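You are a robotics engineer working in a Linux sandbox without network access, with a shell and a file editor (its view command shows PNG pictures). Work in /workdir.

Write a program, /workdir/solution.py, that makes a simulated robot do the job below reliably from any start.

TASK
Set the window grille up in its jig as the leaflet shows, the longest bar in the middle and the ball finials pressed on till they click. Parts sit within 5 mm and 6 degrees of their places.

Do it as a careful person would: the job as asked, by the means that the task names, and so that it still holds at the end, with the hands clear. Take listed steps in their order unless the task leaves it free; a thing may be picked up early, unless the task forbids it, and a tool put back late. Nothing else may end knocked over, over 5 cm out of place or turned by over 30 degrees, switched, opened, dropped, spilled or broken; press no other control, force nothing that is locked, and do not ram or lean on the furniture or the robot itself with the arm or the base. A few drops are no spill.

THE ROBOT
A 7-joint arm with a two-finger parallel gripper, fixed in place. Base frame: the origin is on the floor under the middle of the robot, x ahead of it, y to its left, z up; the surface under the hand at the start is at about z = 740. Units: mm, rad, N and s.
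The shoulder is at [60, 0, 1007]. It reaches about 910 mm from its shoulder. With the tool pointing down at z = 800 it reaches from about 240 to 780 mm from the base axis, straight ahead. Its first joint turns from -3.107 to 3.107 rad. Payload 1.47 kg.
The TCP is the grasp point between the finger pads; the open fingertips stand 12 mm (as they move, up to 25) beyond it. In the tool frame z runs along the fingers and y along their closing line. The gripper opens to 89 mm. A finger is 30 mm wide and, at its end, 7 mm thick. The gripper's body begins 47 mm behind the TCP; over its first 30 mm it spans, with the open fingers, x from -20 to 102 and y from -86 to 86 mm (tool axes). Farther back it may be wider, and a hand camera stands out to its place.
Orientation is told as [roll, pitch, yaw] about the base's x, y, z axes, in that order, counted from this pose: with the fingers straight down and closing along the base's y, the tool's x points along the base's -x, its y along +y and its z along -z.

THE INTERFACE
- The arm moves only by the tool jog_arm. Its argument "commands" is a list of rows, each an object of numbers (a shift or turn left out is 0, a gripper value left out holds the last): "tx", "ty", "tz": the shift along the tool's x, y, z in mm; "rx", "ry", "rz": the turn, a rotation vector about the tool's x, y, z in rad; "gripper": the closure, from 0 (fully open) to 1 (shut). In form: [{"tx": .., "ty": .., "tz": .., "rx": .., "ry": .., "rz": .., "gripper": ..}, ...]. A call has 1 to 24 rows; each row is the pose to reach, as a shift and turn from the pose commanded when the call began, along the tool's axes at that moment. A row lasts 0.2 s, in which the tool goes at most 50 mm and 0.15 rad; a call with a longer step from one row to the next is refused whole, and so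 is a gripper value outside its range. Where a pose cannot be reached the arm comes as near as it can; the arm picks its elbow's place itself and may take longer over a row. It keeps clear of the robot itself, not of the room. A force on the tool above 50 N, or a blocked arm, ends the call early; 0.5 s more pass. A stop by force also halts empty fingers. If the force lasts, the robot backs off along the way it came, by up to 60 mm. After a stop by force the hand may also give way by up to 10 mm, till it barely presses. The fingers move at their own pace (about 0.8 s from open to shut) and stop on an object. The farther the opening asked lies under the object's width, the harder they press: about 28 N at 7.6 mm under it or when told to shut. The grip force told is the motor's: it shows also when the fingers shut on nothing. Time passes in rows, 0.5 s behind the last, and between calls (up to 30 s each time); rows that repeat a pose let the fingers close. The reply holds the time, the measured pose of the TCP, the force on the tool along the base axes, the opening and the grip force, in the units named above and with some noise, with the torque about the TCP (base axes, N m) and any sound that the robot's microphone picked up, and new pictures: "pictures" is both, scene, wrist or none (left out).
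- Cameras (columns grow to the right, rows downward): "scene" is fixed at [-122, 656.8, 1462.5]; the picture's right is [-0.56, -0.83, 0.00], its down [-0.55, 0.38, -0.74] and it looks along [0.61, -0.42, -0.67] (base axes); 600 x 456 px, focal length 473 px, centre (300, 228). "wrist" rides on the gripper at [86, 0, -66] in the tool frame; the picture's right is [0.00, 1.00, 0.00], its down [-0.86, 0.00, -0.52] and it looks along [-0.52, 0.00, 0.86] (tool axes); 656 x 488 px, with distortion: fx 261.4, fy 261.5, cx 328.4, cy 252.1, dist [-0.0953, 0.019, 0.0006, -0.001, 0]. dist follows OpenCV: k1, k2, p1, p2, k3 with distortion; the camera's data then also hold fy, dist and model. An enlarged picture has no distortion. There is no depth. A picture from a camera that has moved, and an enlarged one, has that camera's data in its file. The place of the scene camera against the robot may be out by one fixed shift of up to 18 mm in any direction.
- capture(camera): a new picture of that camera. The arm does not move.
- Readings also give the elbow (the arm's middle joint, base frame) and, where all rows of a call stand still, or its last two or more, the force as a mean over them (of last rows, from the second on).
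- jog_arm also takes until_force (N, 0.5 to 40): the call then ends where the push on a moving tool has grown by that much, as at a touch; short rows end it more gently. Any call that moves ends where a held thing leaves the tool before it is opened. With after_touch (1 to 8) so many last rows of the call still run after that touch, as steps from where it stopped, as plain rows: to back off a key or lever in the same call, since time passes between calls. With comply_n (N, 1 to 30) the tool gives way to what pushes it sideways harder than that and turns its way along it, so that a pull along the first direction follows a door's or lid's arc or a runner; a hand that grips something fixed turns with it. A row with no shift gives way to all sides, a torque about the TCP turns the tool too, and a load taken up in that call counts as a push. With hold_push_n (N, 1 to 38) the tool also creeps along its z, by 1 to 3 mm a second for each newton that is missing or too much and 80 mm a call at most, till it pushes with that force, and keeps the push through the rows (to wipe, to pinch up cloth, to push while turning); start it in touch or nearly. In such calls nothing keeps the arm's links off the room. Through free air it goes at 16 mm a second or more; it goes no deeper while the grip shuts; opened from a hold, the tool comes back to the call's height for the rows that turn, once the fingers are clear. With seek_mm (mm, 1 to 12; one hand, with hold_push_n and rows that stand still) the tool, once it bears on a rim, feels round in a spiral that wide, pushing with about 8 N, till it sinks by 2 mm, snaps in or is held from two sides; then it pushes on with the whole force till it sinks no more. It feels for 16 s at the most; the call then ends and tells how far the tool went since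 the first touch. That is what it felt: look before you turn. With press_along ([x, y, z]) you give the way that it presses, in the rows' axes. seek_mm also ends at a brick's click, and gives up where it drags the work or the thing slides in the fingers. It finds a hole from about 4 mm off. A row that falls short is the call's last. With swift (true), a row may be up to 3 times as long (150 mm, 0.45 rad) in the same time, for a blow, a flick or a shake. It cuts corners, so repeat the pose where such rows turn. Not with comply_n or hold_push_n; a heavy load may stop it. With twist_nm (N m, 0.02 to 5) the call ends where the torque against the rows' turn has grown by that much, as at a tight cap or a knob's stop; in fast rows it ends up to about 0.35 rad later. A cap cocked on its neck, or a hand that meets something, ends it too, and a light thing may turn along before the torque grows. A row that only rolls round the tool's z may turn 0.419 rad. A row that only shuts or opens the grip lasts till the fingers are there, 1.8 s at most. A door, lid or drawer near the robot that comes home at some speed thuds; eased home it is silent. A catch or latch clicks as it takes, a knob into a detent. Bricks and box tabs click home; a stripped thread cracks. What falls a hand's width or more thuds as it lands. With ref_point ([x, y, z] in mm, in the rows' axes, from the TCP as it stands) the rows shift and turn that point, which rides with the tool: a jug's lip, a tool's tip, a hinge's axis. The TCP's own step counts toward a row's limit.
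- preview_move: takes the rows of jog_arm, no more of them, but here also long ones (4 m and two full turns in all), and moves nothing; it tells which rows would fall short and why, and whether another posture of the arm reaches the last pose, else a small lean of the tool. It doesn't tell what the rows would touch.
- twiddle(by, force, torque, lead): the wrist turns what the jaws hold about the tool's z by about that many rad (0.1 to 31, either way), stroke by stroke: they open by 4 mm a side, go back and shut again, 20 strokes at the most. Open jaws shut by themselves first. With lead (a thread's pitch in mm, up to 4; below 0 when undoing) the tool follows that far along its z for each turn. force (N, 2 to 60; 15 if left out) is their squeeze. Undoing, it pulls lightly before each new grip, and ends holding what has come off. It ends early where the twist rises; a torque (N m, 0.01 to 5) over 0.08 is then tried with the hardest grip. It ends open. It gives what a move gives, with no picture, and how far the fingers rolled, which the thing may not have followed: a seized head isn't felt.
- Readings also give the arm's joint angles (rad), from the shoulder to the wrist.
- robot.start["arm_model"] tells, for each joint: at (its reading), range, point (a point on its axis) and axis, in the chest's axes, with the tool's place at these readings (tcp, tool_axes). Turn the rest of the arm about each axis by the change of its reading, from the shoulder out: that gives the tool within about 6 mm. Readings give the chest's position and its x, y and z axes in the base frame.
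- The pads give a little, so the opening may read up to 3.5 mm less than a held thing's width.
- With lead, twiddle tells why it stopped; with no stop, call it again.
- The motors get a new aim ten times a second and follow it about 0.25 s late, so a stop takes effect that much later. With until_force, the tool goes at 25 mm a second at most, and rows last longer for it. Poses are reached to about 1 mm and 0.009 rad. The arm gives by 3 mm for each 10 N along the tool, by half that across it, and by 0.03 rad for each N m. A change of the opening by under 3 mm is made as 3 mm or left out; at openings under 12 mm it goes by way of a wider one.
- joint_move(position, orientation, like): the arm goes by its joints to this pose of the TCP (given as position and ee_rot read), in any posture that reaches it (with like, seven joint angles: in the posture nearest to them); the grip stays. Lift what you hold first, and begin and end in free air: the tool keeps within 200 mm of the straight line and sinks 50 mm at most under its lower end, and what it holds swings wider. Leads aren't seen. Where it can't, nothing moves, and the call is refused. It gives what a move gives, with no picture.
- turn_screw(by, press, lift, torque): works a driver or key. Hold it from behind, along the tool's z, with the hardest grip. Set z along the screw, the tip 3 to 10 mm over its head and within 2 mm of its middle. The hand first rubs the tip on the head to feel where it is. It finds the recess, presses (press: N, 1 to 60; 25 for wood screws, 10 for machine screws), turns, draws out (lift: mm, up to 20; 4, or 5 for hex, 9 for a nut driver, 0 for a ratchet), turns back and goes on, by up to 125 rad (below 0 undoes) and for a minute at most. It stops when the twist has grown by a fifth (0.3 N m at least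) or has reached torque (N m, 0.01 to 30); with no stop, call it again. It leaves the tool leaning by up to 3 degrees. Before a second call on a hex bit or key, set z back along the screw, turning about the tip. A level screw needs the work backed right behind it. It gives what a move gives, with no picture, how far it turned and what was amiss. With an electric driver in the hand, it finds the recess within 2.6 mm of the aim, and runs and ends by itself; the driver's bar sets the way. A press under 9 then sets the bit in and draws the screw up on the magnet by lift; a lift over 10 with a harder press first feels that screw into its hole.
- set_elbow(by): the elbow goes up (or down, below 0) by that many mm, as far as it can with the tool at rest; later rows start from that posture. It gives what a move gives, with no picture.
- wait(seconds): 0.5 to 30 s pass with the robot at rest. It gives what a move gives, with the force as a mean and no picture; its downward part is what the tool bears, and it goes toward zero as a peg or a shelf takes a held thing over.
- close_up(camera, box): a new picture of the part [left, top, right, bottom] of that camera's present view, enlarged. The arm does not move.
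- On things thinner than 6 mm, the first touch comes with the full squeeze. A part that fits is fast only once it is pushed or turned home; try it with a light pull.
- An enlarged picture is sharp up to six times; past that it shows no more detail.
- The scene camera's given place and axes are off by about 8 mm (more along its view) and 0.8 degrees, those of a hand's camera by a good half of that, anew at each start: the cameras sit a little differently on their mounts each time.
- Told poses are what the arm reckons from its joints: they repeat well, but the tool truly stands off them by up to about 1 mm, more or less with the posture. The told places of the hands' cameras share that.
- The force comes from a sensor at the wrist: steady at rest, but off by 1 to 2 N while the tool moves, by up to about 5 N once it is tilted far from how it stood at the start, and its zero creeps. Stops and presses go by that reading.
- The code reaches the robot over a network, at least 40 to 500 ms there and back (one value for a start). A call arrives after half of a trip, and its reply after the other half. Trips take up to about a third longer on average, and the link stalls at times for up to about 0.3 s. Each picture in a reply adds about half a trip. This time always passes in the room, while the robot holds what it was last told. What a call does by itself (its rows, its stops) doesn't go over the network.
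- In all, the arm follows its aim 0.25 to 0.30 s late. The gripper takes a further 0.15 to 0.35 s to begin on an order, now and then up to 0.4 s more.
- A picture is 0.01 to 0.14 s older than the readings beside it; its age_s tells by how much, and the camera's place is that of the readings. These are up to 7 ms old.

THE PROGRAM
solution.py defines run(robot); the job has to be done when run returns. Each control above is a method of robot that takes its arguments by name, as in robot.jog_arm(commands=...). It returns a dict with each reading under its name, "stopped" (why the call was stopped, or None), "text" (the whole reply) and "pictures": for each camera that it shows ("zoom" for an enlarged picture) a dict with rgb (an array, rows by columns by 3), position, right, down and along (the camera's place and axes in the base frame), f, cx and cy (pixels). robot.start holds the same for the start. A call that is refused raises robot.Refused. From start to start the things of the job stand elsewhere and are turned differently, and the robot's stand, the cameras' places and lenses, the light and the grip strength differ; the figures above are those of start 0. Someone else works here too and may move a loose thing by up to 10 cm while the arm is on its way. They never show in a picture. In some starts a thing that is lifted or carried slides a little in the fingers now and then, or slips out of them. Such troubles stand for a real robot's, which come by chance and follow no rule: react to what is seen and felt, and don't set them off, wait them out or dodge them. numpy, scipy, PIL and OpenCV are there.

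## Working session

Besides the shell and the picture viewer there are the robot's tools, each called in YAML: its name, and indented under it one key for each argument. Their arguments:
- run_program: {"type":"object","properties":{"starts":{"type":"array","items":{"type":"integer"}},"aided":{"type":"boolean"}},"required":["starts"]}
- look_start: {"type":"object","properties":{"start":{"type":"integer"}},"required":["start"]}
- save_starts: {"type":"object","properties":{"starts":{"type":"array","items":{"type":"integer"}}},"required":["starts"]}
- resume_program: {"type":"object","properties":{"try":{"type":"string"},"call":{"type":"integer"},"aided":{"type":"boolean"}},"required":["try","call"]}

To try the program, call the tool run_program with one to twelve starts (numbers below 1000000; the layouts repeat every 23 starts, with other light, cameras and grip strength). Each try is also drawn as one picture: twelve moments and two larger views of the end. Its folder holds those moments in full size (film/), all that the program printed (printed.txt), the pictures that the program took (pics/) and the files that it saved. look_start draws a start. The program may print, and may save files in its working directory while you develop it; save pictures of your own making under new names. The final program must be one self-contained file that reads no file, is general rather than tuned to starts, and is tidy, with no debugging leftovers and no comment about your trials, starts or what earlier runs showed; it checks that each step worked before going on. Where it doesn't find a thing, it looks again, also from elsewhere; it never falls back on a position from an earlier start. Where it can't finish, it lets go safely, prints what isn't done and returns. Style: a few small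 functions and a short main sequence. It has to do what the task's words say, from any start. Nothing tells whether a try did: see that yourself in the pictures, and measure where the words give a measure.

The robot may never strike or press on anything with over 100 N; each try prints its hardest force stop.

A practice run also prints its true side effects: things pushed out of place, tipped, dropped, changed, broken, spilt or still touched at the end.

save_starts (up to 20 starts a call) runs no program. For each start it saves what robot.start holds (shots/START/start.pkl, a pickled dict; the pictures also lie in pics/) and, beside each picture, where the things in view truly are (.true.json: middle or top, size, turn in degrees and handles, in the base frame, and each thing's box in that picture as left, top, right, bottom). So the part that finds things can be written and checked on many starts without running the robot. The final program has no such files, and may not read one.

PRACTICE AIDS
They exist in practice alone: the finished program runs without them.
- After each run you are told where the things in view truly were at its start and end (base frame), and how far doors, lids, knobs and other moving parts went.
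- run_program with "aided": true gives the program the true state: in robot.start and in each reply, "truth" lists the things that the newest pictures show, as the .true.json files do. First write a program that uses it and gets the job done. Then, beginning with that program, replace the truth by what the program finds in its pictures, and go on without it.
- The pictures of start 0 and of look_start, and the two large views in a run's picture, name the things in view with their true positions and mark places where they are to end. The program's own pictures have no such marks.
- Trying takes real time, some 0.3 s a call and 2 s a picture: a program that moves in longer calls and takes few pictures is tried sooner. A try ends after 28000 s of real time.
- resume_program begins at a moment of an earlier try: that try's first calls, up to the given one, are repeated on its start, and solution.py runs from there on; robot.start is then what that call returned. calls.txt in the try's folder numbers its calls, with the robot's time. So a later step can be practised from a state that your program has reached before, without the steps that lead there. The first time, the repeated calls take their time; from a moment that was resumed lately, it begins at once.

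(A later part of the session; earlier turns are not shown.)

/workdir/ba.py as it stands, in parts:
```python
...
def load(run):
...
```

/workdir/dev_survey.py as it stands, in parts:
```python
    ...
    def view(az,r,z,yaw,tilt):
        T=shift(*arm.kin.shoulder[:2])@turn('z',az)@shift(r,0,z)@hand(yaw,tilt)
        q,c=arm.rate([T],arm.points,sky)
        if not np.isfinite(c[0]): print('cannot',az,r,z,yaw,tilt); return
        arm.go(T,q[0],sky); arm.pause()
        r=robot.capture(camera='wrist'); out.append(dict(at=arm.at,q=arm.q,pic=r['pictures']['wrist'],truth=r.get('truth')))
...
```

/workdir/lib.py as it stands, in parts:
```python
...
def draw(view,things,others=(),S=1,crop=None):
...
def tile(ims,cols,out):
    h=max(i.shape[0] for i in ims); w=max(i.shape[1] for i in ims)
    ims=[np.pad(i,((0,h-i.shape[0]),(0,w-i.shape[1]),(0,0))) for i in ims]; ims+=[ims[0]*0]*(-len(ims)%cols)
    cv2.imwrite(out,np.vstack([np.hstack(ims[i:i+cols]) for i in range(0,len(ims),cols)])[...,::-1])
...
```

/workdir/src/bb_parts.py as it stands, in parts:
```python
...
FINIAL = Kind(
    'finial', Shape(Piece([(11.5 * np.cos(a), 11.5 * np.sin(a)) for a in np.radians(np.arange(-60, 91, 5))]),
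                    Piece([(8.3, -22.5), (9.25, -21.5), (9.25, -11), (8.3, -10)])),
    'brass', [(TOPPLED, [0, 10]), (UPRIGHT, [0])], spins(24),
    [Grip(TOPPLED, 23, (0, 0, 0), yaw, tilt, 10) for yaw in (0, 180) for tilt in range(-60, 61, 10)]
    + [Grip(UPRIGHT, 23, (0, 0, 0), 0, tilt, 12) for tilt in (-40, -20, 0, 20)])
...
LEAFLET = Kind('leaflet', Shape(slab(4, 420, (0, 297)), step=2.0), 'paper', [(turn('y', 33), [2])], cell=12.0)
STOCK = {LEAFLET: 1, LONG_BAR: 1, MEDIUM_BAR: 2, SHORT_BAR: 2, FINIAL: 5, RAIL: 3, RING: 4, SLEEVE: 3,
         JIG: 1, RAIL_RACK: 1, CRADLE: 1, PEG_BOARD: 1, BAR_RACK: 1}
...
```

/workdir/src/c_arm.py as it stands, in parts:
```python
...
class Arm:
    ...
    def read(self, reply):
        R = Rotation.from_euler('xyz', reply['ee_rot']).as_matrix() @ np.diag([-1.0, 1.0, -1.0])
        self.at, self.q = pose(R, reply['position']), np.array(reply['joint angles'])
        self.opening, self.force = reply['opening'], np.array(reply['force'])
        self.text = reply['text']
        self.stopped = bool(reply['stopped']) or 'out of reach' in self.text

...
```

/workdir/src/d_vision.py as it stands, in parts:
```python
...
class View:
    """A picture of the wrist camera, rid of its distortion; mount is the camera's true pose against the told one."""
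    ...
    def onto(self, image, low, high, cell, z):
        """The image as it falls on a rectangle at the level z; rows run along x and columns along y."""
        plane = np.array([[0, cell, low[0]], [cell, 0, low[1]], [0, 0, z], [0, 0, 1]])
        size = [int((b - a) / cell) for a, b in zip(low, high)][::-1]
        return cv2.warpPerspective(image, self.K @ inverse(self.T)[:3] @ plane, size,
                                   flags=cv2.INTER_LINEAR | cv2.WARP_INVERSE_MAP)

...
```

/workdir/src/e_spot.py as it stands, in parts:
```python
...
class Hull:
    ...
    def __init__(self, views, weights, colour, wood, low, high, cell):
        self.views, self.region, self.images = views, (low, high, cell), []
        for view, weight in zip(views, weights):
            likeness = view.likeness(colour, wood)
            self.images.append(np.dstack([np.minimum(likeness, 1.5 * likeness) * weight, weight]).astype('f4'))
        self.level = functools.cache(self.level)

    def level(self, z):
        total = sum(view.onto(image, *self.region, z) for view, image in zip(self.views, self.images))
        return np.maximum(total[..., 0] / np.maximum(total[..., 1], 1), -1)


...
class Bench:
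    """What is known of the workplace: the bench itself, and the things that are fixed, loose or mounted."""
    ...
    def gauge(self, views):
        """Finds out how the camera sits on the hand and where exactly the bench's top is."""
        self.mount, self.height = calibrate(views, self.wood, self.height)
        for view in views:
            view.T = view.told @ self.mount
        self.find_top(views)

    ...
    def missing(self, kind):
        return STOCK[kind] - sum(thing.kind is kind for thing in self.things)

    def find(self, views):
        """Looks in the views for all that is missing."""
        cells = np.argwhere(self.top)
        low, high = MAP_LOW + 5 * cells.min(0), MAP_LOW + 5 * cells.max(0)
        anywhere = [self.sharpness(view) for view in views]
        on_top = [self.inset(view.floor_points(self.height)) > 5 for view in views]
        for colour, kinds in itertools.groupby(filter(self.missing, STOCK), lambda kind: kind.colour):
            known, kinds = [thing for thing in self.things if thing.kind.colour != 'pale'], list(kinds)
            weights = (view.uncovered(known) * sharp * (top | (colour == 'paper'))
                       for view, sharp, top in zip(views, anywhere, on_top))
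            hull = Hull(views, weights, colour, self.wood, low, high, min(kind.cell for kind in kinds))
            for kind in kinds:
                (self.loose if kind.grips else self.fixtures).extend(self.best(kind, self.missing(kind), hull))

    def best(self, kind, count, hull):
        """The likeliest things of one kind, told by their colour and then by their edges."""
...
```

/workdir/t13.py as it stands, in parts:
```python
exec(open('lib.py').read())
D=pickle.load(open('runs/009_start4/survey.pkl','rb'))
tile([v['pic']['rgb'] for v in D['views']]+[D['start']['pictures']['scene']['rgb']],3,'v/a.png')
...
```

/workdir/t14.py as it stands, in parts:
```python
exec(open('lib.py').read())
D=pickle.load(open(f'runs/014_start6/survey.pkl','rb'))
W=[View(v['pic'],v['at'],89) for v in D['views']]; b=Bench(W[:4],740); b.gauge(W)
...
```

View /workdir/v/a.png

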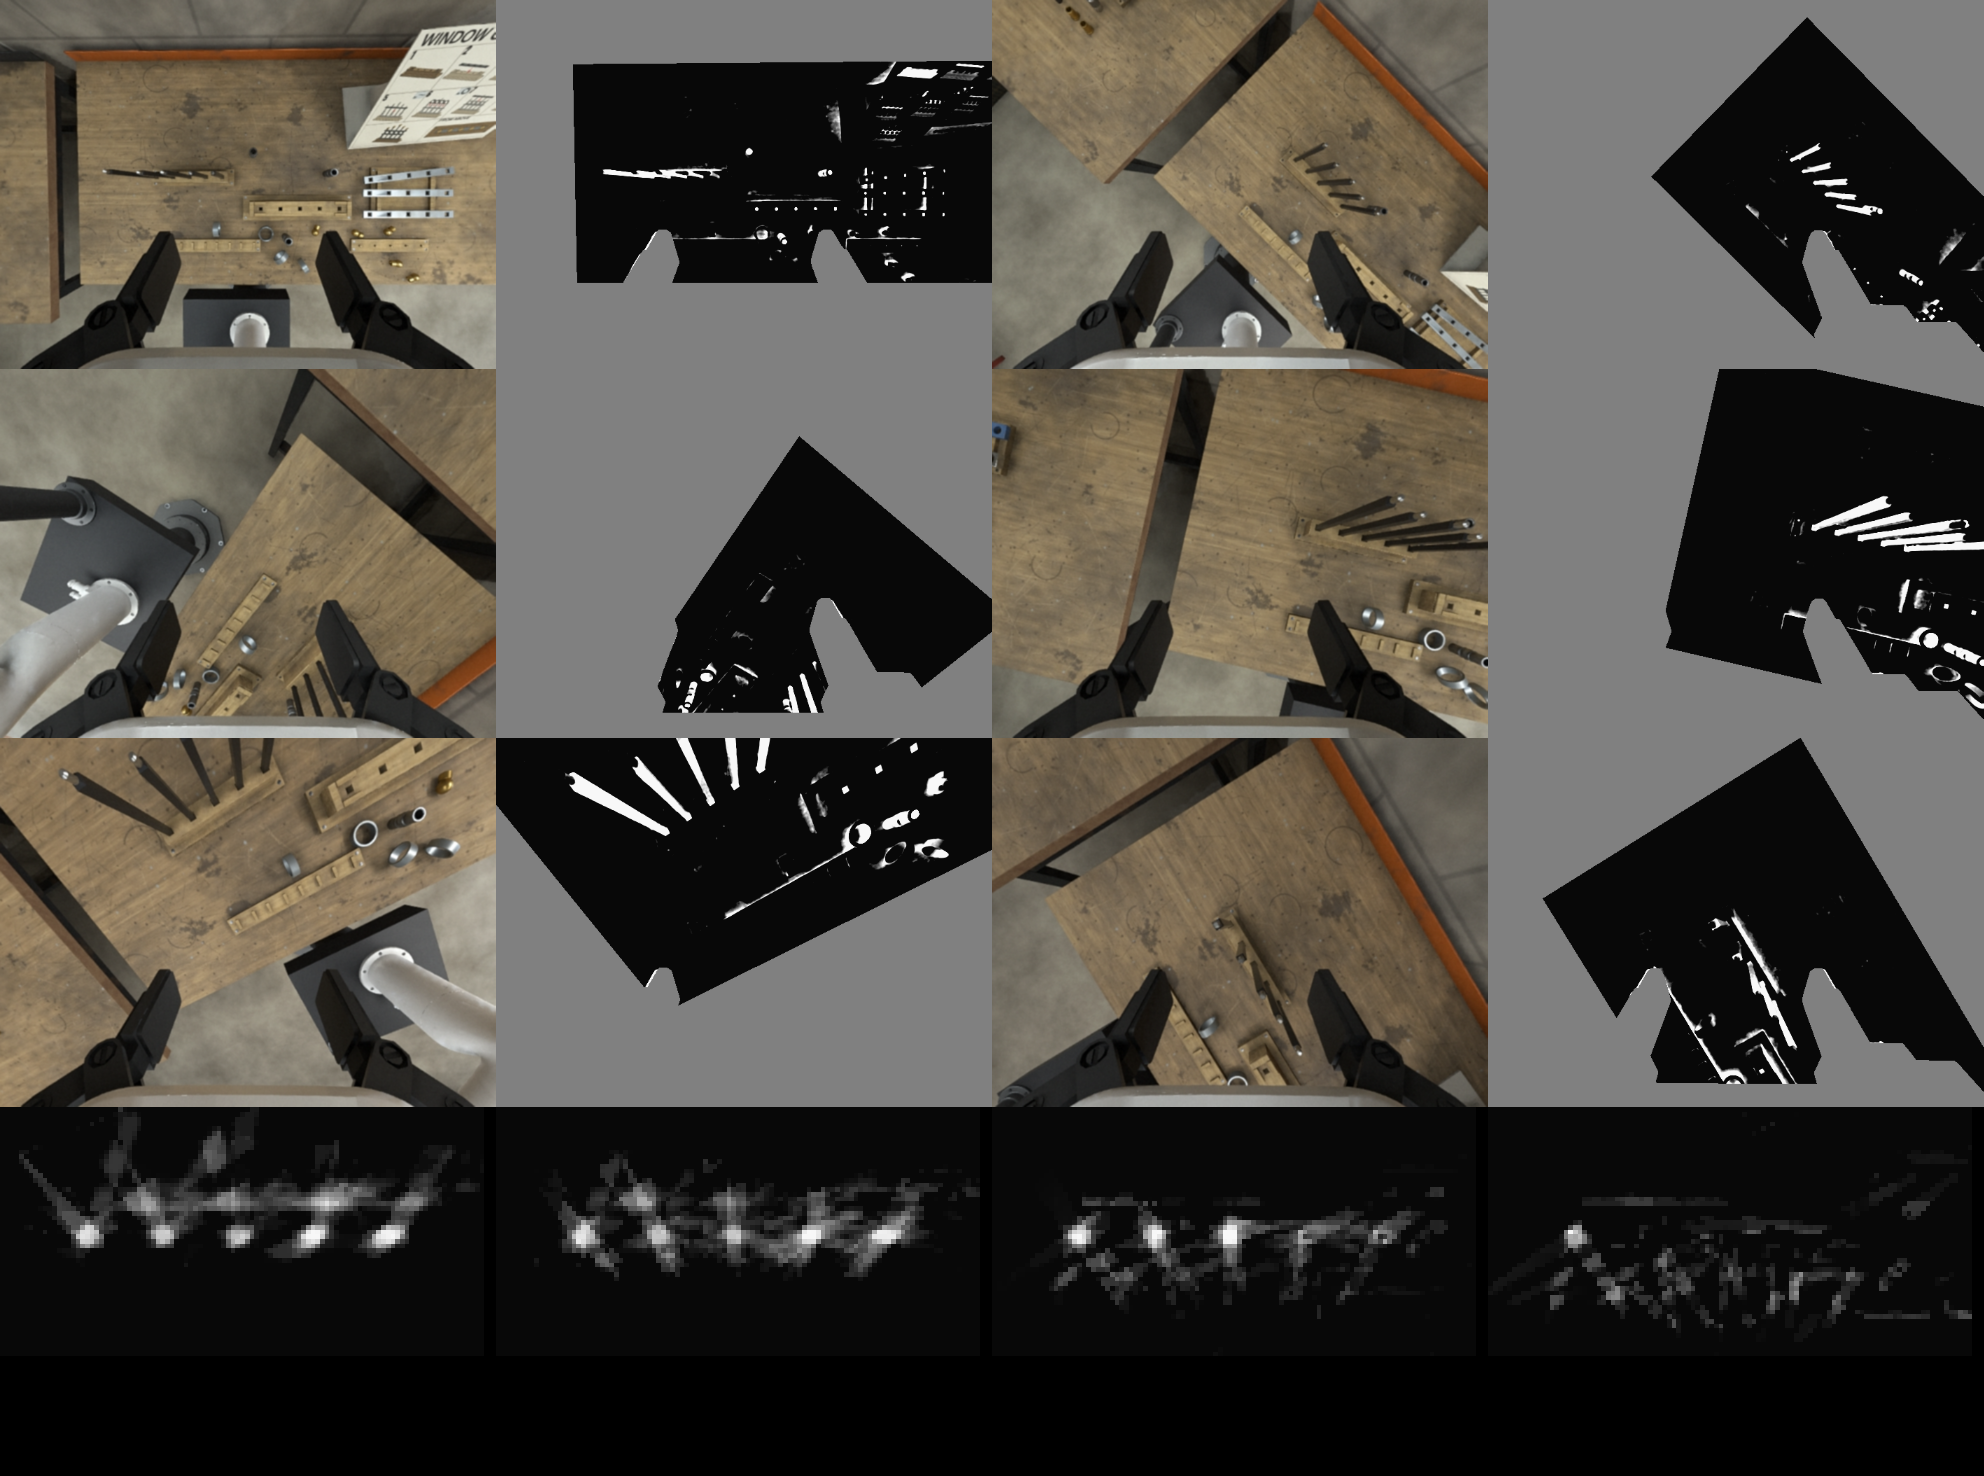

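```bash
cd /workdir && export OMP_NUM_THREADS=1 && python - <<'E'
p='src/e_spot.py'; s=open(p).read()
s=s.replace("self.views, self.region, self.images = views, (low, high, cell), []","self.views, self.region, self.images, self.levels = views, (low, high, cell), [], {}")
s=s.replace("        self.level = functools.lru_cache(20)(self.level)\n","")
s=s.replace('''        total = sum(view.onto(image, *self.region, z) for view, image in zip(self.views, self.images))
        return np.maximum(total[..., 0] / np.maximum(total[..., 1], 1), -1)''','''        if z not in self.levels:
            total = sum(view.onto(image, *self.region, z) for view, image in zip(self.views, self.images))
            self.levels[z] = np.maximum(total[..., 0] / np.maximum(total[..., 1], 1), -1)
        return self.levels[z]''')
s=s.replace("self.best(kind, self.missing(kind), hull))\n","self.best(kind, self.missing(kind), hull))\n            del hull\n")
open(p,'w').write(s)
E
cat > t16.py <<'E'
exec(open('lib.py').read())
ims=[]
for run in ('014_start6','009_start5','009_start4'):
    D=pickle.load(open(f'runs/{run}/survey.pkl','rb'))
    W=[View(v['pic'],v['at'],89) for v in D['views']]; b=Bench(W[:4],740); b.gauge(W)
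    for k in list(STOCK):
        if k not in (FINIAL,LEAFLET): del STOCK[k]
    b.find(W)
    for t in b.loose:
        for v in sorted(W,key=lambda v:v.remoteness(t))[:2]: ims.append(draw(v,[t],[],4,(170,170)))
        print(np.round(t.note,2),end=' ')
    print(b.rated[-1][1].note)
tile(ims,10,'v/a.png')
E
python t16.py
```

```text
[0.78 0.3 ] [0.76 0.21] [0.65 0.22] [0.57 0.27] [0.57 0.27] (np.float32(0.5680005), np.float64(0.273249485310127))
[0.89 0.18] [0.81 0.24] [0.79 0.24] [0.75 0.26] [0.64 0.29] (np.float32(0.5247365), np.float64(0.3104302038237225))
[0.79 0.22] [0.68 0.24] [0.51 0.39] [0.66 0.23] [0.54 0.33] (np.float32(0.26451927), np.float64(0.23210842621134786))
```

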